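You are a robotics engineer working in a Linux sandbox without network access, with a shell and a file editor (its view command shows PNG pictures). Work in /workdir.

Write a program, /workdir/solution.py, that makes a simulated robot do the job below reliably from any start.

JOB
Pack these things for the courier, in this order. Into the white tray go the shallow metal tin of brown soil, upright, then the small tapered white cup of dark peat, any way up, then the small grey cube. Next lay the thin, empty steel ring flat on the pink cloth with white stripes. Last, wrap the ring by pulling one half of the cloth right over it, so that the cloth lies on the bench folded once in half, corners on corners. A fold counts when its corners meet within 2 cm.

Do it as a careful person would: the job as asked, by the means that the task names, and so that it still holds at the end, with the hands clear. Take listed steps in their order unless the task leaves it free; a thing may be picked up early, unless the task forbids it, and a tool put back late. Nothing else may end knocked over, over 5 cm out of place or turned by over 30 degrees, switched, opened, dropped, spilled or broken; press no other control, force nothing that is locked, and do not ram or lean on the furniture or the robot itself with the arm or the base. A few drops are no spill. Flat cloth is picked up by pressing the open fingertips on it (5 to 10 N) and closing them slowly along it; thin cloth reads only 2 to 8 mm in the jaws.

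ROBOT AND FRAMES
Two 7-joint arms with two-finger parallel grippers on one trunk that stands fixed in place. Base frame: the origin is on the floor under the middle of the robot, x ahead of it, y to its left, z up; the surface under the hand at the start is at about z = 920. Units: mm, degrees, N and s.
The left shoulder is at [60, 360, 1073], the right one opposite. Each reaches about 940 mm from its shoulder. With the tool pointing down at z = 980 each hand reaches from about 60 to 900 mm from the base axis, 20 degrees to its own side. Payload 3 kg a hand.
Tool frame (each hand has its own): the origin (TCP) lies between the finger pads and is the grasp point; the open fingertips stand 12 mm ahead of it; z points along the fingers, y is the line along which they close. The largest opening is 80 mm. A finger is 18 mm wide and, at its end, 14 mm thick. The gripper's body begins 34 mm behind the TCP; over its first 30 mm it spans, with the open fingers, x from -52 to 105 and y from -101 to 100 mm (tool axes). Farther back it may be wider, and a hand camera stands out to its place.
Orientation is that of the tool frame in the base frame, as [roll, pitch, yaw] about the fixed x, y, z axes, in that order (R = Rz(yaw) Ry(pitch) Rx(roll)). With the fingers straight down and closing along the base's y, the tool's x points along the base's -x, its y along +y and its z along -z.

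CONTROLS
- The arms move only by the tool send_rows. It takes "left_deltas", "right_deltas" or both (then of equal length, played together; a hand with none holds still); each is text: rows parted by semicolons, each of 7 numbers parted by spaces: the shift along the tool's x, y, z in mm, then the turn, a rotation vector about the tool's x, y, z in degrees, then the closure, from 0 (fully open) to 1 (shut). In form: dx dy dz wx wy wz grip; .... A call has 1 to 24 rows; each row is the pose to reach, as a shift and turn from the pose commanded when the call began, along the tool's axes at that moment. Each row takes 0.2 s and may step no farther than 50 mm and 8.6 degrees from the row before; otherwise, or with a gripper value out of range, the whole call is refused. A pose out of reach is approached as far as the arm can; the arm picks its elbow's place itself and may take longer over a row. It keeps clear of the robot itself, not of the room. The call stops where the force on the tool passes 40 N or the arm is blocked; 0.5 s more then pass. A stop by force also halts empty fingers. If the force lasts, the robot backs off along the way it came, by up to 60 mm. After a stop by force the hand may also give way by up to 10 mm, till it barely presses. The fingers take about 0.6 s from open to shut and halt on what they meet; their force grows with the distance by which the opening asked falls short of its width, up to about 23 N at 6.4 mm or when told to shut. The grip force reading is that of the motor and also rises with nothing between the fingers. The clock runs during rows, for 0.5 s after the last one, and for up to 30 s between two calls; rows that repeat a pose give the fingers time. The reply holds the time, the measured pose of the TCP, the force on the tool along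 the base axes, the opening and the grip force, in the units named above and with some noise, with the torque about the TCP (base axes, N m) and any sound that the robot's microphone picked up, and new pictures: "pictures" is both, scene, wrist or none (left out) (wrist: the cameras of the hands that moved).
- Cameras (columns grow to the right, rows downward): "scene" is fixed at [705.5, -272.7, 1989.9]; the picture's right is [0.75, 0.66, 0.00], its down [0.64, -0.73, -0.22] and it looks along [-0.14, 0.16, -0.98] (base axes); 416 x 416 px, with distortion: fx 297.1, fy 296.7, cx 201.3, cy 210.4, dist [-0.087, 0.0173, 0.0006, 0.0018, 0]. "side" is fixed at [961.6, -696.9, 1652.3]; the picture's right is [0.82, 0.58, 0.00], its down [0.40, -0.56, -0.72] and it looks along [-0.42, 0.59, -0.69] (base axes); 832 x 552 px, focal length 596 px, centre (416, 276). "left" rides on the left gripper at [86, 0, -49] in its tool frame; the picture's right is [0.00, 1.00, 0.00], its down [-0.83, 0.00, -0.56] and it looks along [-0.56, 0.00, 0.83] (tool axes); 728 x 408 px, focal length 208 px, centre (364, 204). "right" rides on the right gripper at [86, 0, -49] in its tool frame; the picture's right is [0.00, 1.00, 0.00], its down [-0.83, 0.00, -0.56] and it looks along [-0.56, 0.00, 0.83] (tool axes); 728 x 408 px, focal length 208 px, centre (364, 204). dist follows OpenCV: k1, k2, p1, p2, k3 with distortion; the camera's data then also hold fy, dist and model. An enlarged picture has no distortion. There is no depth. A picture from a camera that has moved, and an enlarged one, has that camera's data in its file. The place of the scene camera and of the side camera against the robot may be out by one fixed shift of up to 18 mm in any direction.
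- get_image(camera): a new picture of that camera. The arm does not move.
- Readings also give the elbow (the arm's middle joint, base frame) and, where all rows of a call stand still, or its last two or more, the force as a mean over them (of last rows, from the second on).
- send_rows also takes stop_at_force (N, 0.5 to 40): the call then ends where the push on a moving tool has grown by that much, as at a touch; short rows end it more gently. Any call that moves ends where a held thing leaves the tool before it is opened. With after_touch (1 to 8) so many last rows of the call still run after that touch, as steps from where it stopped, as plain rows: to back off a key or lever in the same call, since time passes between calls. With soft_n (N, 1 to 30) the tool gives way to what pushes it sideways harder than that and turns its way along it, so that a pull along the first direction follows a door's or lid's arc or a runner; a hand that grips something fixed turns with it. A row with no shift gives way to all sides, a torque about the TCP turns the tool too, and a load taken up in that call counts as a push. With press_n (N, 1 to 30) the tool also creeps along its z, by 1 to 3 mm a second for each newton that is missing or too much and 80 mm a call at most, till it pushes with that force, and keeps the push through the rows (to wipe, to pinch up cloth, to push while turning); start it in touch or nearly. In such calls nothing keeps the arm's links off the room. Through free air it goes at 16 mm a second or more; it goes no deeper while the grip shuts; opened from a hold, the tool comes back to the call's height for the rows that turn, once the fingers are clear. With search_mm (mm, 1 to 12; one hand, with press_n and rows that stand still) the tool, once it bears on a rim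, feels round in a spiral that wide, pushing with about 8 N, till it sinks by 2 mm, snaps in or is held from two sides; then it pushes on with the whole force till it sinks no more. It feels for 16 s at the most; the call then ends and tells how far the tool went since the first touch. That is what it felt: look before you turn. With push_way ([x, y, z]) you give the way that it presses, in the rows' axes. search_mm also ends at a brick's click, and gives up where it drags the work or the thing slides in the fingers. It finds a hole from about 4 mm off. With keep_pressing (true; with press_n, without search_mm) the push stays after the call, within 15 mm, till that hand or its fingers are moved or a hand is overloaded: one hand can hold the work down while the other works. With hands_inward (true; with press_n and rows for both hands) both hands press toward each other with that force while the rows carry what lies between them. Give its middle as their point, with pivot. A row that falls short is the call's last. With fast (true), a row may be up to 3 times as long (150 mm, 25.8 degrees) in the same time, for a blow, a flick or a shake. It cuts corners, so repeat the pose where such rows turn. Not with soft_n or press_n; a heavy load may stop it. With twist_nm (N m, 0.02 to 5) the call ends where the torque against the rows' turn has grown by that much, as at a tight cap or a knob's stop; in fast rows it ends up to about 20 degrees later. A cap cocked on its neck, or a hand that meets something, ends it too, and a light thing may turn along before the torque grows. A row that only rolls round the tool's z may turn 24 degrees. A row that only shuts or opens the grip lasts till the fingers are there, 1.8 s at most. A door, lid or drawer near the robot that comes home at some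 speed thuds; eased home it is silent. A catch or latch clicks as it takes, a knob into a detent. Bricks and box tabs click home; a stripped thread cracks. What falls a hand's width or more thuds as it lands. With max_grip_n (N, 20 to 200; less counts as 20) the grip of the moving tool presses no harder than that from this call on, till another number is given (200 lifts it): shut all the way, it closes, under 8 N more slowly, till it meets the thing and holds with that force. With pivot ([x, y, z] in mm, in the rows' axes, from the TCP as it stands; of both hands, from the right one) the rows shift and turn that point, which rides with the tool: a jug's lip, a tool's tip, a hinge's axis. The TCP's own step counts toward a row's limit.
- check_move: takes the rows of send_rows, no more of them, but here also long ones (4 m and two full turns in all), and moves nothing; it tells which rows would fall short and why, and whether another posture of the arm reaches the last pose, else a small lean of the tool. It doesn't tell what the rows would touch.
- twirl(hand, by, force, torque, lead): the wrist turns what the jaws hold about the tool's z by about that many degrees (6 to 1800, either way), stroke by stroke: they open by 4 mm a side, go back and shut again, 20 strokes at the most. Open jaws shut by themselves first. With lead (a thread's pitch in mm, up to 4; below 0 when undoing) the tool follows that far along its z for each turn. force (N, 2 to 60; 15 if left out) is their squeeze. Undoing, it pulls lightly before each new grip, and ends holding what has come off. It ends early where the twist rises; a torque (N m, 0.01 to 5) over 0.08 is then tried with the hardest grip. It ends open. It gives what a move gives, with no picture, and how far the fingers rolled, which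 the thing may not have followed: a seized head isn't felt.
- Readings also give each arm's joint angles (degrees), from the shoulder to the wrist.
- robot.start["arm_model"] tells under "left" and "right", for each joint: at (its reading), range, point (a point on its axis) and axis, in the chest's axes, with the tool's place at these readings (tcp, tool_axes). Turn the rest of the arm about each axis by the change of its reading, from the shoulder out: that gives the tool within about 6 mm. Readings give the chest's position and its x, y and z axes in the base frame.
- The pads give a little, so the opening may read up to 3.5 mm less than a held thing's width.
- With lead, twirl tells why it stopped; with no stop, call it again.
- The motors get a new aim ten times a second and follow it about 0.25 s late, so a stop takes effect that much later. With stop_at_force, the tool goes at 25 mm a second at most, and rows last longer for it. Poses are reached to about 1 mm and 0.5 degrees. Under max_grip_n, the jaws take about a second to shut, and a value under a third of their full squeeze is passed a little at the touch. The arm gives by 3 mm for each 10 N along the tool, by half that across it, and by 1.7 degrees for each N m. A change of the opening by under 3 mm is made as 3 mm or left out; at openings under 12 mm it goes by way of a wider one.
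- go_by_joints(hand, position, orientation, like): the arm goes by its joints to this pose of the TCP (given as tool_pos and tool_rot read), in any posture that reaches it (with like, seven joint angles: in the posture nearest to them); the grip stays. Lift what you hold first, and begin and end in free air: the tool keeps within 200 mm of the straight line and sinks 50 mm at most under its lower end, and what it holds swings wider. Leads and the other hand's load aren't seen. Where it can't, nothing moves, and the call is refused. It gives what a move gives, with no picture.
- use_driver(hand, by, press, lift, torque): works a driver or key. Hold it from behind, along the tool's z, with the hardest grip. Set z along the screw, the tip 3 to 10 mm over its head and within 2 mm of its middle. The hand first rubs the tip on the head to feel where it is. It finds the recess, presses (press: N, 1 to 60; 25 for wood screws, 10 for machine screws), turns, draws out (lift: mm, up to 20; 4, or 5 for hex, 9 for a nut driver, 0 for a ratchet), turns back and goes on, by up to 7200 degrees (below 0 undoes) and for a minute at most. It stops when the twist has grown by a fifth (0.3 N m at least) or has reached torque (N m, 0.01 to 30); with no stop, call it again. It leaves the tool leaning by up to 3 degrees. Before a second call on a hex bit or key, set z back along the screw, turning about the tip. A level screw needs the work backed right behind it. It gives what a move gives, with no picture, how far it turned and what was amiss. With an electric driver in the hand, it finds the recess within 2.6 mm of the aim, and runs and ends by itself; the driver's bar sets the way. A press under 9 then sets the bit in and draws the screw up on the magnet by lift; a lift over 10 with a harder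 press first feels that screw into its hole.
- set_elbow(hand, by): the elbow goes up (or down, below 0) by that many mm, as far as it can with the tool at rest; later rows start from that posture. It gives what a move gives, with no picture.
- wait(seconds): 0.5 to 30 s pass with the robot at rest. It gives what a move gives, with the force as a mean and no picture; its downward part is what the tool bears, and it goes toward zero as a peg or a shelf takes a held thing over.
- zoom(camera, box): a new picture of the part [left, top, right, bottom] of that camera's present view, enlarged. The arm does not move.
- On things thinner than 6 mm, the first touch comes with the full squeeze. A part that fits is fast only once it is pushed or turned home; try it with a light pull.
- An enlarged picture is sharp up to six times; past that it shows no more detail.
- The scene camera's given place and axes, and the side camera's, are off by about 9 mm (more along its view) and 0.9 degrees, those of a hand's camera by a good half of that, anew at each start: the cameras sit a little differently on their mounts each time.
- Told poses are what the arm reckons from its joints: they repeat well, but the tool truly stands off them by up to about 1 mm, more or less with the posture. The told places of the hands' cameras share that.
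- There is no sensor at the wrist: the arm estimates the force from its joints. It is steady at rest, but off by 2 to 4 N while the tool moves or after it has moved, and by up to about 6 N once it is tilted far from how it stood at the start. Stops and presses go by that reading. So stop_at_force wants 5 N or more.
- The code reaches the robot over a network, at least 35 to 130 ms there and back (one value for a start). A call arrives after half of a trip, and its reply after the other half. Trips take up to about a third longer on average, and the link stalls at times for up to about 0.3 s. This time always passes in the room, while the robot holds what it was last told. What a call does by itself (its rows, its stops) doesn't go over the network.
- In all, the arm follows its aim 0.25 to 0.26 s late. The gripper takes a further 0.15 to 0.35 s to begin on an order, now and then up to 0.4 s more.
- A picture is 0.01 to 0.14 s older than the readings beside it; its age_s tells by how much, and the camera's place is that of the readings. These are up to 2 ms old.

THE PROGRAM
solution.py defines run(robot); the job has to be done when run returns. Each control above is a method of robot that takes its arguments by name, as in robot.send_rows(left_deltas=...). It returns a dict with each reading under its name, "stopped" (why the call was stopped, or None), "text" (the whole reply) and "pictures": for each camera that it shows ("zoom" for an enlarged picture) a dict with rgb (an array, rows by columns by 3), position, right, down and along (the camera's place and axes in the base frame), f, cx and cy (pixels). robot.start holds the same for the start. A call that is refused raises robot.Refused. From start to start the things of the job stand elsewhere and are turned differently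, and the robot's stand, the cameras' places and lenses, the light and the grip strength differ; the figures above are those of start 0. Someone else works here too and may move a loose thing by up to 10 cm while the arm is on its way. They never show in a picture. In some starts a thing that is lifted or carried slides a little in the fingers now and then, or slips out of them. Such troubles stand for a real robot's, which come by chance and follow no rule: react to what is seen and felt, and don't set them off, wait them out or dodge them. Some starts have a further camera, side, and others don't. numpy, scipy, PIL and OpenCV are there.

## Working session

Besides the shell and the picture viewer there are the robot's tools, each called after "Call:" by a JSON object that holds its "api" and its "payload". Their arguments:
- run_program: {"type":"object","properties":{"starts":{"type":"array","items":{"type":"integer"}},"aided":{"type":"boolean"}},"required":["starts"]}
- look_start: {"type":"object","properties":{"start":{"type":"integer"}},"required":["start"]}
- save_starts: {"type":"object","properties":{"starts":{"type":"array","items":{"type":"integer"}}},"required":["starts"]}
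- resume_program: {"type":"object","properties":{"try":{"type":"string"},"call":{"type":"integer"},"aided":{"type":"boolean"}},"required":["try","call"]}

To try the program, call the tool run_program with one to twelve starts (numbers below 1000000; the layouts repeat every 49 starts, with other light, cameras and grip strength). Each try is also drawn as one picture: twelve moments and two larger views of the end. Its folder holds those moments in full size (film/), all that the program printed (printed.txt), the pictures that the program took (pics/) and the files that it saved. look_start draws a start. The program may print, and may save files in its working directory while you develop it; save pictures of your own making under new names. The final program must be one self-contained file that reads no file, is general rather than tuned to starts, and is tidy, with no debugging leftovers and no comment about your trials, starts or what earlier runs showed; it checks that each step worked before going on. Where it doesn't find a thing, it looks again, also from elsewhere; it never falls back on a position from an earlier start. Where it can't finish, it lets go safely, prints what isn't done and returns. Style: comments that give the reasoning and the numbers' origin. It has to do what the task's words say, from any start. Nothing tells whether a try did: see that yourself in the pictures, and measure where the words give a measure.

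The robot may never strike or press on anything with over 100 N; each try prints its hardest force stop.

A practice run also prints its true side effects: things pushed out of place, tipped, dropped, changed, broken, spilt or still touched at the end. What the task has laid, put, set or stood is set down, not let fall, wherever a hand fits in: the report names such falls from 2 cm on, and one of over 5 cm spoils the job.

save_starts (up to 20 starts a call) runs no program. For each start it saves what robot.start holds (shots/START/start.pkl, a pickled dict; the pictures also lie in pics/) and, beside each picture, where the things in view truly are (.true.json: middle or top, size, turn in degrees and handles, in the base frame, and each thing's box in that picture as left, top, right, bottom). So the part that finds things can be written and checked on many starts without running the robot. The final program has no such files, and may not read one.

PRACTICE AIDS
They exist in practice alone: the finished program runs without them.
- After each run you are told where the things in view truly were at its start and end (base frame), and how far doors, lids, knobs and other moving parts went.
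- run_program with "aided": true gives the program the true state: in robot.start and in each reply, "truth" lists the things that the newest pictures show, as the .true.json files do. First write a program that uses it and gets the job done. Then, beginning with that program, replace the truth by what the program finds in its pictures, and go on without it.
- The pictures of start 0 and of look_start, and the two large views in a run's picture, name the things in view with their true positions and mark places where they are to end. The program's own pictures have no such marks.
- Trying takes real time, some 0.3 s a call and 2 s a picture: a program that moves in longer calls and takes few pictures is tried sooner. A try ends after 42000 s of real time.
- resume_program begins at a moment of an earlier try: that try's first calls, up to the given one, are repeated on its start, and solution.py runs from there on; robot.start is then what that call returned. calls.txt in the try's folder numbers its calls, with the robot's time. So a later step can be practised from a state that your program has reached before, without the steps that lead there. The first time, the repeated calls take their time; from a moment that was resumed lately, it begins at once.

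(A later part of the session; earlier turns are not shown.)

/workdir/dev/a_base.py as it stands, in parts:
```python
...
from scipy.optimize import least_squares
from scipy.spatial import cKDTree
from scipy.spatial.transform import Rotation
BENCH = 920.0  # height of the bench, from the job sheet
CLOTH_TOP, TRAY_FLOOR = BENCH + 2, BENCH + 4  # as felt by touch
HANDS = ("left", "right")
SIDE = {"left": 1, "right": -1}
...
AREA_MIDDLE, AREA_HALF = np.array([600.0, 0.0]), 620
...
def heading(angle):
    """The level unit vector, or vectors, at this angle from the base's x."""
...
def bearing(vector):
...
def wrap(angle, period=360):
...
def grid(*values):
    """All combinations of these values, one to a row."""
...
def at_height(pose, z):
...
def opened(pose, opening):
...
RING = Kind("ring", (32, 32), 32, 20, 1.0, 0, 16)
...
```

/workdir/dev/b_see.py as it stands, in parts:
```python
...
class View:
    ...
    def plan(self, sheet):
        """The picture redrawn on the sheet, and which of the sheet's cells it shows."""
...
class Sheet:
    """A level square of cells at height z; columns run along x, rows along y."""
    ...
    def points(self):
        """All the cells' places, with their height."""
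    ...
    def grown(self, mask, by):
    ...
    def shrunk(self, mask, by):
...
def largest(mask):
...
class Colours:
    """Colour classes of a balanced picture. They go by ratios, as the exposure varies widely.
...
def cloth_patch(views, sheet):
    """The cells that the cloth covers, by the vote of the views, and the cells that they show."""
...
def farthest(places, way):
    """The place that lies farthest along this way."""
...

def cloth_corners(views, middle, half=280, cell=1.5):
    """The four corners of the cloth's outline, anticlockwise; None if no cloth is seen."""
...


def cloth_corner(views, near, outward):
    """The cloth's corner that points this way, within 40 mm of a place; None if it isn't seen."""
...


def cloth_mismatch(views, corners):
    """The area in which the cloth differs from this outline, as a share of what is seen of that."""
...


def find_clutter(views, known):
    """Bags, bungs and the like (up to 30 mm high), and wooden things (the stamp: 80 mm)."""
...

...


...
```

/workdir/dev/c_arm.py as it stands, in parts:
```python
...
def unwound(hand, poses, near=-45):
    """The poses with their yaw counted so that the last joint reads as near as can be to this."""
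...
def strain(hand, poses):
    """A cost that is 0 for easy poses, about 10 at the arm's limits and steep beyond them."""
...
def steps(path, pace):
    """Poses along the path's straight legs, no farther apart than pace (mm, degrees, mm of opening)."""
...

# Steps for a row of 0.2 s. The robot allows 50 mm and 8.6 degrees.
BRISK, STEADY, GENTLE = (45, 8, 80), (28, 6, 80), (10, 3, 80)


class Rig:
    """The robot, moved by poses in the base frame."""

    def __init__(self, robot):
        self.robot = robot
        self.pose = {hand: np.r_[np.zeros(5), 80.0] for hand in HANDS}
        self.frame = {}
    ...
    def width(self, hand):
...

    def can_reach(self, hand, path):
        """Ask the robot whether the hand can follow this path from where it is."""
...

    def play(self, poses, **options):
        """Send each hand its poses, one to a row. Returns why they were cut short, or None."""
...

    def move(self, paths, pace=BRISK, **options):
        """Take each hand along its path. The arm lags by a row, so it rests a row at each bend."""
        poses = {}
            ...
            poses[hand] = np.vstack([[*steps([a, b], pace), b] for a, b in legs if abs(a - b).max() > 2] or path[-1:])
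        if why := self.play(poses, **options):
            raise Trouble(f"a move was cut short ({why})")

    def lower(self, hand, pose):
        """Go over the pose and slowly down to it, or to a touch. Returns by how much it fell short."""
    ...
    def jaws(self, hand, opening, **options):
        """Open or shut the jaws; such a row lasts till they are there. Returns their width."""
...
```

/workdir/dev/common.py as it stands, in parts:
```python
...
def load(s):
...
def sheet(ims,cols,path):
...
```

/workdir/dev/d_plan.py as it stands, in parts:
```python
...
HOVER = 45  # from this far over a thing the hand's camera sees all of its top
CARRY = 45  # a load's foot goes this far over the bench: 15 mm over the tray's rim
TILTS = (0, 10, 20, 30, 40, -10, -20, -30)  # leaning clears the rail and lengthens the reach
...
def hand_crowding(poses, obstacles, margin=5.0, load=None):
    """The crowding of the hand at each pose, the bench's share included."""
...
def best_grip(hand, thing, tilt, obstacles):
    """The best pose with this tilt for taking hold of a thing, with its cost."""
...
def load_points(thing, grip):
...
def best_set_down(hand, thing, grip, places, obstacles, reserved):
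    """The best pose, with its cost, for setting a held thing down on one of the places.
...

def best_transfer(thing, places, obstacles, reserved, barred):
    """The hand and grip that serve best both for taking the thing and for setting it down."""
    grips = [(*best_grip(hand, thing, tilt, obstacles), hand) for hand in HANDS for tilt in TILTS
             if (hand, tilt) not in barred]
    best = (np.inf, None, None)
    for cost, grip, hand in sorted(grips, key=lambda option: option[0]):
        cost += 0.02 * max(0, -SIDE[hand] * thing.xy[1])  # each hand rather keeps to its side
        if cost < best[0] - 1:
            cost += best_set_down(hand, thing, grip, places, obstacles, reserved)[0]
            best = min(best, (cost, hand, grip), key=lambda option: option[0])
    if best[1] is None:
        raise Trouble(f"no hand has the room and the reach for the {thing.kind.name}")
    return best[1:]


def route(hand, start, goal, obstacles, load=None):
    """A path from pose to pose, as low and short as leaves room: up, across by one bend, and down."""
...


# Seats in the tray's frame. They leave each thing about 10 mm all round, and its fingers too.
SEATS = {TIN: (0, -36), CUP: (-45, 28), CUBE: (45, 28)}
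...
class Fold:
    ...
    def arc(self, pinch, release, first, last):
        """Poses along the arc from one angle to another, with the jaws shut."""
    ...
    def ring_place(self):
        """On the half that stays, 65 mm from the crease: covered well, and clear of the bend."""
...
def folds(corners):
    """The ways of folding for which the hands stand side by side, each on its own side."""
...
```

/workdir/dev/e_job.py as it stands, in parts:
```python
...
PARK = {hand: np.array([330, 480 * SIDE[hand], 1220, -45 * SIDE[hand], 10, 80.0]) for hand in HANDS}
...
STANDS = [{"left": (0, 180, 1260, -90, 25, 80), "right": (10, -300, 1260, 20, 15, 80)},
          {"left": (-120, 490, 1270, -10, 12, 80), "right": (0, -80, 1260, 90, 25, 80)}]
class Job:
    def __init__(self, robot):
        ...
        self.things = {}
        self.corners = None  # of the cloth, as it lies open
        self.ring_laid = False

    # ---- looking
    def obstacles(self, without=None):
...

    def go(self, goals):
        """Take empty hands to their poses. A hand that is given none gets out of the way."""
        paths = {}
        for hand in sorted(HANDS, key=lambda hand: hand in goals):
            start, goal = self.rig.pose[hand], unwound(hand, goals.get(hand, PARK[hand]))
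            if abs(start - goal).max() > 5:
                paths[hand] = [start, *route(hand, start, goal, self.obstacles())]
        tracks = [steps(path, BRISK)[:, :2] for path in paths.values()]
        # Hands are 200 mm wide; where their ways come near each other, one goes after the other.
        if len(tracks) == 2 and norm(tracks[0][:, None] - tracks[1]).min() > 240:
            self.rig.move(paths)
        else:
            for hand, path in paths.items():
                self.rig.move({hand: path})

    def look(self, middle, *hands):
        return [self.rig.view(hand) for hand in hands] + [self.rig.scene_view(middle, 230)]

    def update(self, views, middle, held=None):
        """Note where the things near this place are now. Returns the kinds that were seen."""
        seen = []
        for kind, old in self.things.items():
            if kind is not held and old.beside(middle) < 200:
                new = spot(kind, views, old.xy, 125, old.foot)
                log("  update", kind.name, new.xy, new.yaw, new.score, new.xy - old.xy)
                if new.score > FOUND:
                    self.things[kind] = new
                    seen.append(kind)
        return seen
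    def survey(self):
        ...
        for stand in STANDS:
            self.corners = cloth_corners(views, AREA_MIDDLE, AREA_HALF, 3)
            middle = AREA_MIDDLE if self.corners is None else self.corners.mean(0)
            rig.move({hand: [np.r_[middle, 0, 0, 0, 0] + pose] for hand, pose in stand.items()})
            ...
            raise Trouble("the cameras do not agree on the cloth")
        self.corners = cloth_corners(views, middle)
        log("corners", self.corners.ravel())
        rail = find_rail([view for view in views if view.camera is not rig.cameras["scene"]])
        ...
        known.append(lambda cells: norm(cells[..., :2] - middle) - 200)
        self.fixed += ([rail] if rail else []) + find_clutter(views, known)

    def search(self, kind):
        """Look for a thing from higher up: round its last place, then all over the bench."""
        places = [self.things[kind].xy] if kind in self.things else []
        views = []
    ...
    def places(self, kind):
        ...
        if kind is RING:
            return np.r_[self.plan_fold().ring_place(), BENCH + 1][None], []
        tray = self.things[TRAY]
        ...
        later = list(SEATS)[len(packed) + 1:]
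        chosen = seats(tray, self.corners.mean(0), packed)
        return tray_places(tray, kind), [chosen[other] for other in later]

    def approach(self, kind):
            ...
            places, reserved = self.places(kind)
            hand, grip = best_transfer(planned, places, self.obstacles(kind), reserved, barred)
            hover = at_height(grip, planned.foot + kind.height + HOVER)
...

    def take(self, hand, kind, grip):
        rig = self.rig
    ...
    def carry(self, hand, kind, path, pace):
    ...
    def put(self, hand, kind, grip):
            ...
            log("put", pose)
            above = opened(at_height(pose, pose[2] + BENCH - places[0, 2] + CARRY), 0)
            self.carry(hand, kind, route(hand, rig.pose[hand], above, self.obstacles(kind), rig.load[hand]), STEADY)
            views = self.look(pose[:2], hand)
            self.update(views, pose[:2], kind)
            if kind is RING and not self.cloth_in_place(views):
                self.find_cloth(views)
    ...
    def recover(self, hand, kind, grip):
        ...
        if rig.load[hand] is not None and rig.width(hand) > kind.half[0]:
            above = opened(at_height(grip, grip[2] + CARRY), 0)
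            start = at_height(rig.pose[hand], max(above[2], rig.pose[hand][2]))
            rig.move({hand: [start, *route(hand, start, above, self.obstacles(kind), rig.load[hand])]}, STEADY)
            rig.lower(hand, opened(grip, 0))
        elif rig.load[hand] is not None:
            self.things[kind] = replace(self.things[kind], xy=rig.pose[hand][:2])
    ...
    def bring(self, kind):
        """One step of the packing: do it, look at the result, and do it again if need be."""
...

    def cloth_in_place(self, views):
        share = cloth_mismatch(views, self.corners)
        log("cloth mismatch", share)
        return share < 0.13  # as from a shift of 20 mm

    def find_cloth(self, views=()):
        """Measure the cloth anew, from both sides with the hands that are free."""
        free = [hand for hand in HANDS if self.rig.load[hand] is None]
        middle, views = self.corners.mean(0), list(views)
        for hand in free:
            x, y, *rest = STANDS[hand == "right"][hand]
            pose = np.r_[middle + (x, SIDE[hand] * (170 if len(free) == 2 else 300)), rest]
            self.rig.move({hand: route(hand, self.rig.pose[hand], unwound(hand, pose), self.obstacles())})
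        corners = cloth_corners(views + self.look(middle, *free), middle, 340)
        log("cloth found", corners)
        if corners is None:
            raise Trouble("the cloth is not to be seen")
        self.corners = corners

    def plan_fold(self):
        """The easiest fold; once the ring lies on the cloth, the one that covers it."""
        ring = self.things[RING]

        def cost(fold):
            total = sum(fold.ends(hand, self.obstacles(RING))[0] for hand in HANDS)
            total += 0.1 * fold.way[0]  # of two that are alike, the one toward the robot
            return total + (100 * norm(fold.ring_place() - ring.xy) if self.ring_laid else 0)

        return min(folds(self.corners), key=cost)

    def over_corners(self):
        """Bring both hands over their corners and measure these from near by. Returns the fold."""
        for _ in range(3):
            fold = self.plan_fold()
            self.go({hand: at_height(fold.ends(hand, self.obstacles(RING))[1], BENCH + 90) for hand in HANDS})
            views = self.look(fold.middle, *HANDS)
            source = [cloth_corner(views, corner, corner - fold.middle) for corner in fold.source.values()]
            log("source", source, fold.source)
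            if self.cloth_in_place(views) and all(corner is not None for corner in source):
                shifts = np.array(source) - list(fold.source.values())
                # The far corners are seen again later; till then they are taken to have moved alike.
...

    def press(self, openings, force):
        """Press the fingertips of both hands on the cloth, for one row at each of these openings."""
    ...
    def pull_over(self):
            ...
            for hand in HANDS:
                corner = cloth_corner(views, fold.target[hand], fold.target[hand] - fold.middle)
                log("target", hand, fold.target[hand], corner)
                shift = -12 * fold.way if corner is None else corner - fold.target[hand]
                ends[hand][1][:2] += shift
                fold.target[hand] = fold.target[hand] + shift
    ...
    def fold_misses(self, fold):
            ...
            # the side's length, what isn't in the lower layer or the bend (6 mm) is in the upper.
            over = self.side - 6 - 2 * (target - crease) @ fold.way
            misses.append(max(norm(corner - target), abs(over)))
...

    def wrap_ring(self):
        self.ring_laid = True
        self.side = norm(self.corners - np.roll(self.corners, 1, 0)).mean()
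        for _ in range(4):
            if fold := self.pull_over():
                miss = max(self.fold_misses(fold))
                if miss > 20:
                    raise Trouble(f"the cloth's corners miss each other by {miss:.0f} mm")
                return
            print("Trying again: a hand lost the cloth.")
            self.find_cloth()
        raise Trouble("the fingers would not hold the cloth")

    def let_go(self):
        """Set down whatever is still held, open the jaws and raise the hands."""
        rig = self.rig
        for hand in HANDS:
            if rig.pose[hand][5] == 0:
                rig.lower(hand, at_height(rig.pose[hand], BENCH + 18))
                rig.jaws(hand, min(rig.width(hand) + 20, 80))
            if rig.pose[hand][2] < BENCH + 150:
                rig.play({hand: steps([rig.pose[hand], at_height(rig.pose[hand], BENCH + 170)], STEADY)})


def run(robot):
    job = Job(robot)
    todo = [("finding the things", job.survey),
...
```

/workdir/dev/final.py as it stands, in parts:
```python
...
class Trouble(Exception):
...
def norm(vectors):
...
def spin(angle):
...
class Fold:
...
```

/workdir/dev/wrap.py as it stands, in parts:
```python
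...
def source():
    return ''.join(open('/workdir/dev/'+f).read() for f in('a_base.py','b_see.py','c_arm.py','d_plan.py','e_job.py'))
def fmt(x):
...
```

View /workdir/view/mis.png

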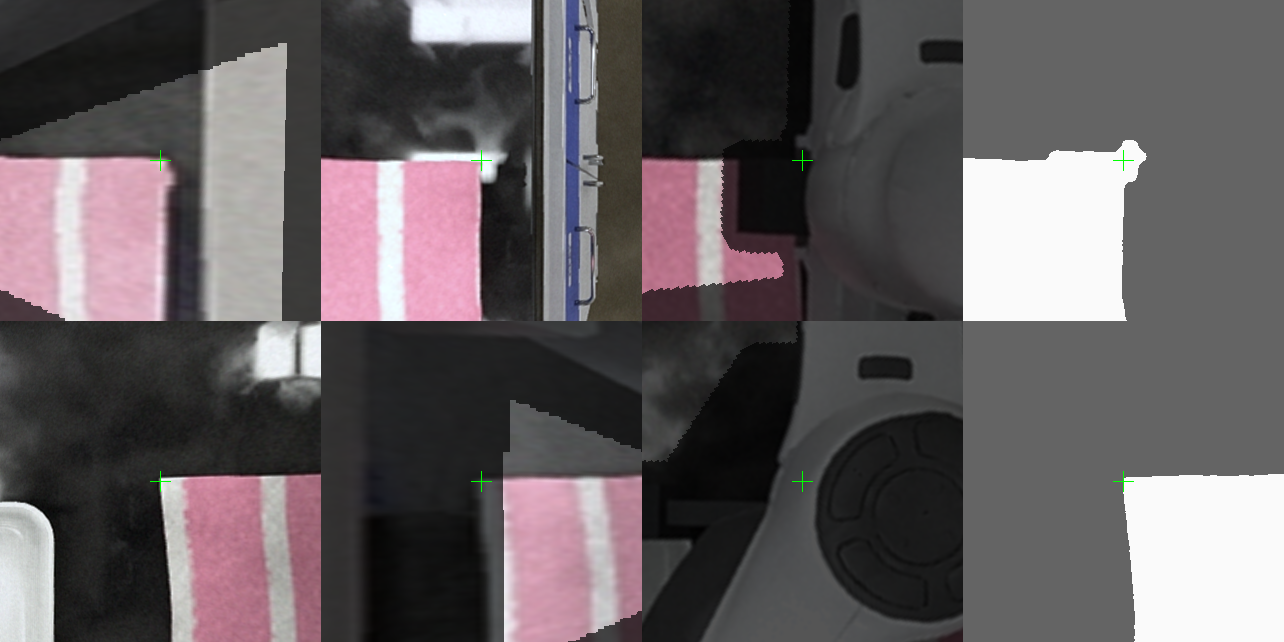

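```bash
cd /workdir/dev; python - <<'E'
def sub(s,a,b,new):
    i=s.index(a); j=s.index(b,i); return s[:i]+new+s[j:]
def rep(s,a,b):
    assert s.count(a)==1,(s.count(a),a); return s.replace(a,b)
s=open('b_see.py').read()
s=sub(s,"def cloth_mismatch(","def find_clutter",'''def pinkness(views, sheet):
    """For each cell: 1 where the views show pink, -1 where they show something else, 0 if unseen."""
    votes = total = 0
    for view in views:
        image, shown = view.plan(sheet)
        weight = view.weight(sheet.points()) * shown
        votes, total = votes + weight * np.where(Colours(image).pink, 1, -1), total + weight
    return (votes / (total + 0.02)).astype(np.float32)


class Cloth:
    """The cloth as it lay open: its corners, and its pink pattern, which no glare can add to."""
    SEARCH = 30  # half of the stripes' spacing

    def __init__(self, views, near):
        self.corners = cloth_corners(views, near, 340)
        if self.corners is None:
            raise Trouble("the cloth is not to be seen")
        self.middle = self.corners.mean(0)
        self.side = norm(self.corners - np.roll(self.corners, 1, 0)).mean()
        self.sheet = Sheet(self.middle, 330, CLOTH_TOP, 1.0)
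        self.pattern = pinkness(views, self.sheet)

    def shift(self, views, place, half=60):
        """How far the cloth round this place has moved since; None if that can't be told."""
        now = pinkness(views, Sheet(place, half, CLOTH_TOP, 1.0))
        size = len(now) + 2 * self.SEARCH
        then = cv2.getRectSubPix(self.pattern, (size, size), tuple(map(float, place - self.sheet.origin[:2])))
        scores = cv2.matchTemplate(then, now, cv2.TM_CCORR) / (abs(now).sum() + 1)
        best = self.SEARCH - np.argwhere(scores > scores.max() - 0.01)[:, ::-1]
        log("  cloth shift", place, scores.max(), best.mean(0), np.ptp(best, axis=0))
        # A score of 0.7 is 85 % of the cells alike. With an edge out of sight the peak is a long ridge.
        return best.mean(0) if scores.max() > 0.7 and np.ptp(best, axis=0).max() < 15 else None


''')
open('b_see.py','w').write(s)

s=open('c_arm.py').read()
s=sub(s,"    def can_reach(","    def play(",'''    def can_follow(self, *stages):
        """Ask the robot whether it can make these moves, each a path for one hand or both, in turn."""
        poses = {hand: [pose] for hand, pose in self.pose.items()}
        for paths in stages:
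            for hand, path in paths.items():
                poses[hand].extend(steps([poses[hand][-1], *path], (400, 75, 200)))
            count = max(map(len, poses.values()))
            for rows in poses.values():
                rows.extend(rows[-1:] * (count - len(rows)))
        reply = self.robot.check_move(**{hand + "_deltas": self.rows(hand, np.array(rows[1:25]))
                                         for hand, rows in poses.items()})
        return "out of reach" not in reply["text"]

''')
open('c_arm.py','w').write(s)
E
python - <<'E'
import pickle
C=pickle.load(open('/workdir/data/runs/012_34.pkl','rb'))
print(C[38]); print(C[45][2]['text']); print(C[44][2]['left_joint angles'],C[44][2]['left_elbow']); print(C[39][2]['left_joint angles'],C[39][2]['left_elbow'])
E
grep -h " check " /workdir/runs/*/log.txt | cut -c1-300 | sort | uniq | head -20; grep -rh "short" /workdir/runs/00[3-7]*/printed.txt | cut -c1-400 | head
```

```text
('check_move', {'left_deltas': '77.068 83.258 -20.828 0.490 -4.924 -0.215 0.255; 154.136 166.515 -41.656 0.464 -9.848 -0.426 0.210; 231.205 249.773 -62.484 0.420 -14.772 -0.636 0.165; 308.273 333.030 -83.312 0.359 -19.696 -0.844 0.120; 308.718 332.289 1.683 0.359 -19.696 -0.844 0.120; 309.032 331.765 61.680 0.359 -19.696 -0.844 0.120'}, {'stopped': None, 'text': 'every row is in reach', 'every row is in reach': '', 'truth': [{'name': 'wet soil tin', 'centre': [502.0, 129.0, 938.0], 'size': [60.0, 60.0, 28.0], 'yaw': -75.0, 'tilt': 0, 'foot_top_z': [924.0, 952.0]}, {'name': 'sample tray', 'centre': [535.0, 146.0, 935.0], 'size': [190.0, 170.0, 30.0], 'yaw': -83.0, 'tilt': 0, 'foot_top_z': [920.0, 950.0]}, {'name': 'peat crucible', 'centre': [570.0, 124.0, 944.0], 'size': [46.0, 44.0, 40.0], 'yaw': -148.0, 'tilt': 0, 'foot_top_z': [924.0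, 964.0]}, {'name': 'test mortar cube', 'centre': [341.0, 503.0, 945.0], 'size': [50.0, 50.0, 50.0], 'yaw': 84.0, 'tilt': 0, 'foot_top_z': [920.0, 970.0]}, {'name': 'specimen ring', 'centre': [732.0, 19.0, 930.0], 'size': [64.0, 64.0, 20.0], 'yaw': 86.0, 'tilt': 0, 'foot_top_z': [920.0, 940.0]}, {'name': 'dish cloth', 'centre': [511.0, -121.0, 921.0], 'corners': [[657.0, -274.0, 921.0], [659.0, 29.0, 921.0], [355.0, 37.0, 921.0], [353.0, -265.0, 921.0]], 'top_z': 923.0, 'own_corners': [[355.0, 37.0, 921.0], [353.0, -265.0, 921.0], [657.0, -274.0, 921.0], [659.0, 29.0, 921.0]], 'lies_open': 1.0}, {'name': 'island right side', 'top': [600.0, -50.0, 920.0], 'size': [400.0, 440.0], 'yaw': -90.0}, {'name': 'rubber bung', 'centre': [713.0, 240.0, 934.0], 'size': [34.0, 34.0, 28.0], 'yaw': -90.0, 'tilt': 0, 'foot_top_z': [920.0, 948.0]}, {'name': 'red clay sample bag', 'centre': [870.0, 180.0, 929.0], 'corners': [[959.0, 116.0, 935.0], [959.0, 244.0, 935.0], [782.0, 244.0, 936.0], [782.0, 116.0, 936.0]], 'top_z': 937.0}, {'name': 'rubber stamp', 'centre': [930.0, -120.0, 959.0], 'size': [62.0, 32.0, 78.0], 'yaw': 0.0, 'tilt': 0, 'foot_top_z': [920.0, 998.0], 'handles': [[930.0, -120.0, 981.0]]}], 'pictures': {}})
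clock: 81.6
left_tool_pos: [292.6, 392.4, 1034.3]
left_tool_rot: [179.9, 20.1, 140.8]
left_force: [-1.2, 0.5, -0.9]
left_torque: [0.08, -0.1, -0.14]
left_grip_width: 50.0
left_grasp_force: 29.6
left_joint angles: [-74.3, -97.5, 40.5, 173.8, 61.2, 108.0, -104.1]
left_elbow: [25.0, 36.1, 1094.0]
left hand out of reach, approached as far as the arm can: row 9 (row 9: the arm would meet the robot's body; short by 6.0 mm and 2.0 degrees)
right_tool_pos: [330.9, -479.1, 1220.2]
right_tool_rot: [179.8, -10.1, -134.9]
right_force: [1.2, 0.0, 2.3]
right_torque: [-0.17, 0.15, -0.14]
right_grip_width: 79.9
right_grasp_force: 0.0
right_joint angles: [2.6, -45.8, -12.9, 134.9, -17.1, 96.6, -52.0]
right_elbow: [-109.8, -386.1, 1351.0]
left joints allow a turn about the tool's z of: [0.0, -40.0]
chest position: [0.0, 0.1, 1073.1]
chest axes: [[1.0, 0.0, -0.0001], [0.0, 1.0, -0.0001], [0.0001, 0.0001, 1.0]]
[-79.1, -67.2, 46.6, 171.1, 65.2, 72.3, -89.2] [68.0, 83.9, 1247.9]
[-77.2, -67.7, 43.1, 170.8, 61.8, 72.3, -85.9] [55.1, 85.1, 1249.0]
    #38 check every row is in reach
CHECK {'stopped': None, 'text': 'right hand would fall short: row 13, 14, 15, 16, 17 (row 13: the arm is stretched; short by 11.0 mm and 0.0 degrees; no clear posture reaches the last pose from here)', 'right hand would fall short': 'row 13, 14, 15, 16, 17 (row 13: the arm is stretched; short by 11.0 mm and 0.0 degrees; no clear posture reaches the last pose from here)', 'truth': [{'name': 'wet so
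right hand out of reach, approached as far as the arm can: row 13 (row 13: the arm is stretched; short by 11.0 mm and 0.0 degrees)
t=3.7 None ['left hand out of reach, approached as far as the arm can: row 10 (row 10: the arm is stretched; short by 8.0 mm and 0.0 degrees)'] ('left', [738.3, -44.7, 1024.3], [0.2, 0.4, -0.8], 40.0, 0.1) ('right', [742.1, -293.0, 1022.4], [-1.2, 0.5, -0.4], 40.0, 0.0)
```

```bash
cd /workdir/dev; cat > ed.py <<'E'
def sub(s,a,b,new):
    assert s.count(a)==1,(s.count(a),a)
    i=s.index(a); j=s.index(b,i+1) if b else len(s); return s[:i]+new+s[j:]
def rep(s,a,b):
    assert s.count(a)==1,(s.count(a),a); return s.replace(a,b)
class F:
    def __init__(s,n): s.n='/workdir/dev/'+n; s.s=open(s.n).read()
    def __enter__(s): return s
    def __exit__(s,t,*a):
        if t is None: open(s.n,'w').write(s.s)
    def sub(s,*a): s.s=sub(s.s,*a)
    def rep(s,*a): s.s=rep(s.s,*a)
E
python - <<'E'
from ed import *
with F('a_base.py') as f:
    f.rep("from scipy.spatial import cKDTree","from scipy.spatial import ConvexHull, cKDTree")
with F('c_arm.py') as f:
    f.sub("# Steps for a row of 0.2 s.","class Rig:",'''# Steps for a row of 0.2 s. The robot allows 50 mm and 8.6 degrees.
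BRISK, STEADY, GENTLE = (45, 8, 80), (28, 6, 80), (10, 3, 80)


def paced(path, pace):
    """Poses along a path, one to a row. The arm lags by a row, so it rests a row at each bend."""
    return np.vstack([[*steps([a, b], pace), b] for a, b in zip(path, path[1:]) if abs(a - b).max() > 2] or path[-1:])


''')
    f.sub("    def can_follow(","    def play(",'''    def can_follow(self, *stages):
        """Ask the robot whether it can make these moves, each a path for one hand or both, in turn."""
        poses = {hand: [pose] for hand, pose in self.pose.items()}
        for paths in stages:
            for hand, path in paths.items():
                poses[hand].extend(paced([poses[hand][-1], *path], BRISK))
            count = max(map(len, poses.values()))
            for rows in poses.values():
                rows.extend(rows[-1:] * (count - len(rows)))
        some = np.linspace(1, count - 1, min(count - 1, 24)).round().astype(int)  # it takes 24 rows
        reply = self.robot.check_move(**{hand + "_deltas": self.rows(hand, np.array(rows)[some])
                                         for hand, rows in poses.items()})
        return "fall short" not in reply["text"]

''')
    f.sub('        """Take each hand along its path. The arm lags','        if why :=','''        """Take each hand along its path."""
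        poses = {hand: paced([self.pose[hand], *path], pace) for hand, path in paths.items()}
''')
with F('d_plan.py') as f:
    f.sub("def best_transfer(","def route(",'''def best_transfer(thing, places, obstacles, reserved, barred):
    """The hand, the grip and the pose for setting down that serve best together."""
    grips = [(*best_grip(hand, thing, tilt, obstacles), hand) for hand in HANDS for tilt in TILTS
             if (hand, tilt) not in barred]
    best = (np.inf, None)
    for cost, grip, hand in sorted(grips, key=lambda option: option[0]):
        cost += 0.02 * max(0, -SIDE[hand] * thing.xy[1])  # each hand rather keeps to its side
        if cost < best[0] - 1:
            more, end = best_set_down(hand, thing, grip, places, obstacles, reserved)
            best = min(best, (cost + more, hand, grip, end), key=lambda option: option[0])
    if best[1] is None:
        raise Trouble(f"no hand has the room and the reach for the {thing.kind.name}")
    return best[1:]


''')
    f.sub("def route(","# Seats in the tray",'''def route(hand, start, goal, obstacles, least=0, load=None, ground=None):
    """A path from pose to pose, as low and short as leaves room: up, across by one bend, and down.

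    It rises by least or more. A load rather stays over the ground, a hull known to be bench.
    """
    way = goal - start
    aside = heading(bearing(way) + 90)
    rises = [rise for rise in (0, 15, 35, 60, 100, 150) if rise >= least]
    options = []
    for rise, along, swerve, turn in grid(rises, (0.2, 0.5, 0.8), range(-150, 151, 50), (0, 0.5, 1)):
        z = min(start[2], goal[2]) + rise
        bend = np.r_[start[:2] + along * way[:2] + swerve * aside, max(z, start[2] + along * way[2]),
                     start[3:5] + turn * way[3:5], goal[5]]
        path = [at_height(start, max(start[2], z)), bend, at_height(goal, max(goal[2], z)), goal]
        legs = np.diff([start, *path], axis=0)
        cost = 0.15 * np.maximum(norm(legs[:, :3]) / STEADY[0], norm(legs[:, 3:5]) / STEADY[1]).sum() + 0.02 * rise
        if load is not None:  # what slips falls far from a height, and farther past the bench's edge
            cost += 0.3 * rise + max(0, (ground.equations @ np.r_[bend[:2], 1]).max())
        options.append((cost, path))
    ends = np.array([start, goal])  # what is tight there can't be helped
    tight, strained = hand_crowding(ends, obstacles, 7, load).max(), strain(hand, ends).max()
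    best = (np.inf, None)
    for cost, path in sorted(options, key=lambda option: option[0]):
        if cost > best[0] - 1:
            break
        poses = steps(path[:3], (20, 12, 80))
        crowd = hand_crowding(poses, obstacles, 7, load)
        cost += max(crowd.max() - tight, 0) + 0.1 * crowd.sum() + 3 * max(strain(hand, poses).max() - strained, 0)
        best = min(best, (cost, path), key=lambda option: option[0])
    return best[1]


''')
with F('e_job.py') as f:
    f.rep('''        self.corners = None  # of the cloth, as it lies open
        self.ring_laid = False
''','''        self.cloth = None
        self.ground = None  # the hull of what stands on the bench
        self.way = None  # the way in which the cloth's free half will go
''')
    f.sub("    def go(self, goals):","    def look(",'''    def go(self, goals):
        """Take empty hands to their poses. A hand that is given none gets out of the way."""
        rig = self.rig
        goals = {hand: unwound(hand, goals.get(hand, PARK[hand])) for hand in sorted(HANDS, key=goals.__contains__)}
        goals = {hand: goal for hand, goal in goals.items() if abs(goal - rig.pose[hand]).max() > 5}
        if not goals:
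            return
        for least in (0, 150):
            paths = {hand: route(hand, rig.pose[hand], goal, self.obstacles(), least) for hand, goal in goals.items()}
            singly = [{hand: path} for hand, path in paths.items()]
            # Where the arms would meet on the way, one goes after the other.
            for stages in [[paths]] + [singly, singly[::-1]] * (len(paths) - 1):
                if rig.can_follow(*stages):
                    for stage in stages:
                        rig.move(stage)
                    return
        raise Trouble("the arms find no way there")

    def carry_route(self, hand, kind, load, start, end):
        """The lowest way that the arm can follow with a load, from one pose to just over another."""
        above = opened(at_height(end, end[2] + CARRY - (kind is not RING) * (TRAY_FLOOR - BENCH)), 0)
        for least in (0, 60, 100, 150):
            path = route(hand, start, above, self.obstacles(kind), least, load, self.ground)
            if self.rig.can_follow({hand: [start, *path, end]}):
                return path
        raise Trouble(f"the arm finds no way for the {kind.name}")

''')
    f.rep("""            self.corners = cloth_corners(views, AREA_MIDDLE, AREA_HALF, 3)
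            middle = AREA_MIDDLE if self.corners is None else self.corners.mean(0)""","""            corners = cloth_corners(views, AREA_MIDDLE, AREA_HALF, 3)
            middle = AREA_MIDDLE if corners is None else corners.mean(0)""")
    f.rep("""        self.corners = cloth_corners(views, middle)
        log("corners", self.corners.ravel())""","""        self.cloth = Cloth(views, middle)
        log("corners", self.cloth.corners.ravel())""")
    f.rep("""find_clutter(views, known)
""","""find_clutter(views, known)
        standing = [*self.things.values(), *([rail] if rail else [])]
        self.ground = ConvexHull([*self.cloth.corners, *(thing.xy for thing in standing)])
        self.choose_fold()
""")
    f.rep("self.corners.mean(0), packed)","self.cloth.middle, packed)")
    f.rep("self.plan_fold().ring_place()","self.fold().ring_place()")
    f.sub("            hand, grip = best_transfer(","    def take(",'''            hand, grip, end = best_transfer(planned, places, self.obstacles(kind), reserved, barred)
            log("approach", kind.name, hand, grip, end)
            try:
                self.go({hand: at_height(grip, planned.foot + kind.height + HOVER)})
                self.carry_route(hand, kind, load_points(planned, grip), at_height(grip, grip[2] + CARRY), end)
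            except Trouble:
                barred.append((hand, grip[4]))
                continue
            if kind not in self.update(self.look(planned.xy, hand), planned.xy):
                self.search(kind)
                continue
            thing = self.things[kind]
            shift = np.r_[thing.xy - planned.xy, 0, wrap(thing.yaw - planned.yaw, kind.period or 360), 0, 0]
            if abs(shift).max() < 8:
                return hand, grip + shift
        raise Trouble(f"could not get over the {kind.name}")

''')
    f.sub("            above = opened(at_height(pose, pose[2] + BENCH","            views = self.look(pose[:2], hand)",'''            self.carry(hand, kind, self.carry_route(hand, kind, rig.load[hand], rig.pose[hand], pose), STEADY)
''')
    f.rep("if kind is RING and not self.cloth_in_place(views):","if kind is RING and not self.cloth_in_place(views):")
    f.sub("            above = opened(at_height(grip, grip[2] + CARRY), 0)\n            start","        elif rig.load[hand] is not None:",'''            start = at_height(rig.pose[hand], max(grip[2] + CARRY, rig.pose[hand][2]))
            rig.move({hand: [start, *self.carry_route(hand, kind, rig.load[hand], start, grip)]}, STEADY)
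            rig.lower(hand, opened(grip, 0))
''')
    f.sub("    def cloth_in_place(","    def press(",'''    def cloth_in_place(self, views):
        shift = self.cloth.shift(views, self.cloth.middle, 190)
        return shift is not None and norm(shift) < 6

    def find_cloth(self, views=()):
        """Measure the cloth anew, from both sides with the hands that are free."""
        free = [hand for hand in HANDS if self.rig.load[hand] is None]
        middle = self.cloth.middle
        for hand in free:
            x, _, *rest = STANDS[hand == "right"][hand]
            pose = np.r_[middle + (x, SIDE[hand] * (170 if len(free) == 2 else 300)), rest]
            self.rig.move({hand: route(hand, self.rig.pose[hand], unwound(hand, pose), self.obstacles())})
        self.cloth = Cloth([*views, *self.look(middle, *free)], middle)
        log("cloth found", self.cloth.corners.ravel())

    def choose_fold(self):
        """Choose the easiest fold that the two arms can make without meeting."""
        options = []
        for fold in folds(self.cloth.corners):
            ends = {hand: fold.ends(hand, self.obstacles(RING)) for hand in HANDS}
            # Of two that are alike, rather the one toward the robot.
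            options.append((sum(end[0] for end in ends.values()) + 0.1 * fold.way[0], fold, ends))
        options.sort(key=lambda option: option[0])
        for cost, fold, ends in options + options[:1]:
            self.way = fold.way
            log("fold option", cost, fold.way)
            if self.rig.can_follow({hand: [at_height(PARK[hand], 1250)] for hand in HANDS},
                                   {hand: [at_height(ends[hand][1], BENCH + 90)] for hand in HANDS},
                                   {hand: fold.arc(*ends[hand][1:], 0, 180)[::6] for hand in HANDS}):
                return

    def fold(self):
        return max(folds(self.cloth.corners), key=lambda fold: fold.way @ self.way)

    def over_corners(self):
        """Bring both hands over their corners and measure these from near by. Returns the fold."""
        for _ in range(3):
            fold = self.fold()
            self.go({hand: at_height(fold.ends(hand, self.obstacles(RING))[1], BENCH + 90) for hand in HANDS})
            views = self.look(fold.middle, *HANDS)
            self.update(views, fold.middle)
            if not self.cloth_in_place(views):
                self.find_cloth()
            elif norm(self.things[RING].xy - fold.ring_place()) > 25:
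                self.bring(RING)
            else:
                return fold
        raise Trouble("the cloth and the ring do not lie still")

''')
    f.sub("                corner = cloth_corner(views, fold.target[hand], fold.target[hand] - fold.middle)","                ends[hand][1][:2] += shift",'''                shift = self.cloth.shift(views, fold.target[hand])
                shift = -12 * fold.way if shift is None else shift
''')
    f.rep("over = self.side","over = self.cloth.side")
    f.sub("    def wrap_ring(self):","def run(robot)",'''    def wrap_ring(self):
        for _ in range(4):
            if fold := self.pull_over():
                miss = max(self.fold_misses(fold))
                if miss > 20:
                    raise Trouble(f"the cloth's corners miss each other by {miss:.0f} mm")
                return
            print("Trying again: a hand lost the cloth.")
            self.find_cloth()
        raise Trouble("the fingers would not hold the cloth")

    def let_go(self):
        """Set down whatever is still held, open the jaws and raise the hands."""
        rig = self.rig
        for hand in HANDS:
            if rig.pose[hand][5] == 0:
                short = rig.lower(hand, at_height(rig.pose[hand], BENCH + 18))
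                if short > 3 and not rig.reading["stopped"]:
                    print(f"The {hand} hand can't set down what it holds, and keeps hold of it.")
                    continue
                rig.jaws(hand, min(rig.width(hand) + 20, 80))
            if rig.pose[hand][2] < BENCH + 150:
                rig.play({hand: steps([rig.pose[hand], at_height(rig.pose[hand], BENCH + 170)], STEADY)})


''')
E
cat > t_shift.py <<'E'
import sys,replay
from replay import *
replay.G['log']=lambda *a:print(*a)
for f,sets in (('012_23',[[59,60],[67,68,69],[74,75,76]]),('008_1',[[64,65],[73,74,75],[80,81,82]])):
    C,V=views_of('/workdir/data/runs/%s.pkl'%f)
    S=[V[n] for n in V if n<=9]
    cl=Cloth(S,cloth_corners(S,AREA_MIDDLE,AREA_HALF,3).mean(0))
    for ns in sets:
        print(f,ns,[t['own_corners'] for t in C[ns[0]][2]['truth'] if 'own_corners' in t]); views=[V[n] for n in ns]
        cl.shift(views,cl.middle,190)
        for c in cl.corners: cl.shift(views,c)
E
python t_shift.py
```

```text
012_23 [59, 60] [[[405.0, 37.0, 921.0], [403.0, -265.0, 921.0], [707.0, -274.0, 921.0], [709.0, 29.0, 921.0]]]
  cloth shift [ 556.4 -118.5] 0.9186544 [-1.  0.] [4 0]
  cloth shift [406.9  36.4] 0.9549001 [ 1.1 -0.2] [4 2]
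  cloth shift [ 403.6 -264.7] 0.9676787 [-0.9  1.4] [60  8]
  cloth shift [ 705.9 -273.4] 0.9457525 [-1.3  0.4] [3 1]
  cloth shift [709.4  27.7] 0.9551323 [-0.7 -0.4] [3 1]
012_23 [67, 68, 69] [[[405.0, 37.0, 921.0], [403.0, -265.0, 921.0], [707.0, -274.0, 921.0], [709.0, 29.0, 921.0]]]
  cloth shift [ 556.4 -118.5] 0.92431504 [-1.  -0.2] [4 1]
  cloth shift [406.9  36.4] 0.9435198 [-0.5  0. ] [3 0]
  cloth shift [ 403.6 -264.7] 0.933325 [ 0.  -0.5] [4 1]
  cloth shift [ 705.9 -273.4] 0.94120127 [-2.5 -0.2] [5 2]
  cloth shift [709.4  27.7] 0.9540272 [-0.8 -0.6] [4 1]
012_23 [74, 75, 76] [[[417.0, 37.0, 921.0], [416.0, -266.0, 921.0], [569.0, -271.0, 1025.0], [579.0, 31.0, 1016.0]]]
  cloth shift [ 556.4 -118.5] 0.47901526 [1.6 0.1] [25  2]
  cloth shift [406.9  36.4] 0.9568285 [11.6 -0.9] [5 2]
  cloth shift [ 403.6 -264.7] 0.9422991 [14.  -0.8] [4 2]
  cloth shift [ 705.9 -273.4] 0.8237183 [-29.3  29.3] [2 2]
  cloth shift [709.4  27.7] 0.87631 [-28.6 -29.4] [4 2]
008_1 [64, 65] [[[355.0, 37.0, 921.0], [353.0, -265.0, 921.0], [657.0, -274.0, 921.0], [659.0, 29.0, 921.0]]]
  cloth shift [ 507.4 -122. ] 0.9239101 [-1.  0.] [4 0]
  cloth shift [358.2  35.5] 0.9565281 [ 0.7 -0.5] [5 1]
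  cloth shift [ 354.4 -265.8] 0.958056 [1.3 1.1] [11  2]
  cloth shift [ 656.6 -273.3] 0.93775046 [-1.5  0.3] [3 1]
  cloth shift [660.2  15.8] 0.95582193 [-0.6 -0.2] [3 1]
008_1 [73, 74, 75] [[[355.0, 37.0, 921.0], [353.0, -265.0, 921.0], [657.0, -274.0, 921.0], [659.0, 29.0, 921.0]]]
  cloth shift [ 507.4 -122. ] 0.9268126 [-0.2  0.4] [4 1]
  cloth shift [358.2  35.5] 0.9424128 [-0.3  0.5] [5 1]
  cloth shift [ 354.4 -265.8] 0.9270751 [1.5 0.8] [5 2]
  cloth shift [ 656.6 -273.3] 0.94567096 [-0.8  0.6] [4 1]
  cloth shift [660.2  15.8] 0.9539038 [-1.5  0.5] [3 1]
008_1 [80, 81, 82] [[[367.0, 36.0, 921.0], [366.0, -267.0, 921.0], [519.0, -270.0, 1020.0], [521.0, 32.0, 1021.0]]]
  cloth shift [ 507.4 -122. ] 0.45818675 [-0.5  0.1] [28  2]
  cloth shift [358.2  35.5] 0.9577073 [11.8 -1. ] [5 2]
  cloth shift [ 354.4 -265.8] 0.9467587 [13.5 -0.5] [3 1]
  cloth shift [ 656.6 -273.3] 0.8241776 [-29.3  29.3] [2 2]
  cloth shift [660.2  15.8] 0.8289119 [-29.3 -29.3] [2 2]
```

```bash
cd /workdir/dev; python - <<'E'
from ed import *
with F('b_see.py') as f:
    i=f.s.index("def pinkness("); j=f.s.index("class Cloth:"); pk=f.s[i:j]; f.s=f.s[:i]+f.s[j:]
    f.sub("def cloth_corners(","def cloth_corner(",pk+'''def cloth_corners(views, middle, half=340, cell=1.5):
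    """The four corners of the cloth's outline, anticlockwise; None if no cloth is seen."""
    sheet = Sheet(middle, half, CLOTH_TOP, cell)
    pink = sheet.grown(sheet.shrunk(pinkness(views, sheet) > 0, 3), 3)
    body = largest(sheet.shrunk(sheet.grown(pink, 12), 12))  # with the stripes bridged
    places = sheet.places(body)
    if len(places) * cell ** 2 < 130 * 130:  # more than a pink card
        return None
    yaw = cv2.minAreaRect(places.astype(np.float32))[2]
    corners = np.array([farthest(places, heading(yaw + 45 + 90 * i)) for i in range(4)])
    # A white stripe may run along an edge. Its median width is taken, as a glare spoils parts of it.
    hem = sheet.places(cloth_patch(views, sheet)[0] & ~body)
    for ends in ([0, 1], [1, 2], [2, 3], [3, 0]):
        a, b = corners[ends]
        outward, along = ((hem - a) @ spin(bearing(b - a) - 90)).T
        counts = np.histogram(along[abs(outward) < 25], 10, (0, norm(b - a)))[0]
        corners[ends] += np.median(counts) * cell ** 2 / (norm(b - a) / 10) * heading(bearing(b - a) - 90)
    return corners


''')
    f.rep("cloth_corners(views, near, 340)","cloth_corners(views, near)")
    f.rep("        return best.mean(0) if scores.max() > 0.7 and np.ptp(best, axis=0).max() < 15 else None",
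"""        clear = scores.max() > 0.7 and np.ptp(best, axis=0).max() < 15 and abs(best).max() < self.SEARCH
        return best.mean(0) if clear else None""")
E
cat t_cloth.py; cat > t_cloth2.py <<'E'
import sys,replay,glob
from replay import *
for f in sorted(glob.glob('/workdir/data/runs/*.pkl')):
    if len(sys.argv)>1 and not any(a in f for a in sys.argv[1:]): continue
    C,V=views_of(f)
    S=[V[n] for n in V if n<=9]
    cl=Cloth(S,cloth_corners(S,AREA_MIDDLE,AREA_HALF,3).mean(0))
    T=[np.array(t['own_corners'])[:,:2] for t in C[0][2].get('truth',[]) if 'own_corners' in t]
    if T: print(f[-12:],np.array([cl.corners[norm(cl.corners-c).argmin()]-c for c in T[0]]).ravel())
E
python t_cloth2.py
```

```text
from t_see import *
ims=[]
for s in (0,5,6,16,28,32,34,'34b',39):
    V,C=survey(s); T=load(str(s).strip('b'))[1]
    K=np.array(T['dish cloth']['own_corners'])[:,:2]
    t=time.time(); c0=cloth_corners(V[:2]+V[6:7],AREA_MIDDLE,AREA_HALF,3); t0=time.time()-t
    calibrate(V,c0.mean(0))
    t=time.time(); c=cloth_corners(V,c0.mean(0)); t1=time.time()-t
    e=np.array([c[norm(c-k).argmin()]-k for k in K])
    print(s,'rough',c0.mean(0)-K.mean(0),'fine',e.ravel().round(1),'%.2f %.2f'%(t0,t1))
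    things=[spot(k,V,T[n]['centre'],20) for k,n in NAMES.items()]; rail=find_rail(V[:6])
    cl=find_clutter(V,[t.beside for t in things]+[rail.gap,lambda p:norm(p[...,:2]-c.mean(0))-200])
    sh=cl[0].sheet
    P=[v.plan(sh) for v in V]
    A=np.array([np.where(m[...,None],i,np.nan) for i,m in P],np.float32)
    im=np.nan_to_num(np.nanmedian(A,0)).astype(np.uint8)
    for q,col in zip(cl,((0,255,0),(255,255,0))): im[(q.distance>0)&(q.distance<6)]=col
    ims.append(cv2.resize(np.ascontiguousarray(im.transpose(1,0,2)[::-1,::-1]),None,fx=1.3,fy=1.3))
sheet(ims,3,'../view/a.png')
ns/008_1.pkl [ 5.2 -1.7  0.1  0.3 -0.8  0.2  2.7 -2. ]
ns/012_0.pkl [ 0.5 -2.4  1.5 -0.1  0.6  0.8 -0.6 -2.1]
s/012_23.pkl [ 2.2 -0.5 -0.6  0.2 -0.3  0.2  2.5 -0. ]
s/012_34.pkl [ 1.2 -0.4 -0.9  0.7 -0.4  0.6  2.6 -1.9]
```

```bash
cd /workdir/dev; python -m pyflakes --version 2>/dev/null; python wrap.py; python build.py; grep -n "corners\b" e_job.py | head -20
```

```text
frozen
1453 lines, longest 118
73:            corners = cloth_corners(views, AREA_MIDDLE, AREA_HALF, 3)
74:            middle = AREA_MIDDLE if corners is None else corners.mean(0)
82:        log("corners", self.cloth.corners.ravel())
93:        self.ground = ConvexHull([*self.cloth.corners, *(thing.xy for thing in standing)])
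251:        log("cloth found", self.cloth.corners.ravel())
256:        for fold in folds(self.cloth.corners):
270:        return max(folds(self.cloth.corners), key=lambda fold: fold.way @ self.way)
272:    def over_corners(self):
273:        """Bring both hands over their corners and measure these from near by. Returns the fold."""
315:        """One try at the fold. Returns it with its corners as last seen, or None if a grip failed."""
316:        rig, fold = self.rig, self.over_corners()
347:        """By how much the corners on each side miss each other, as seen from straight above."""
371:                    raise Trouble(f"the cloth's corners miss each other by {miss:.0f} mm")
```

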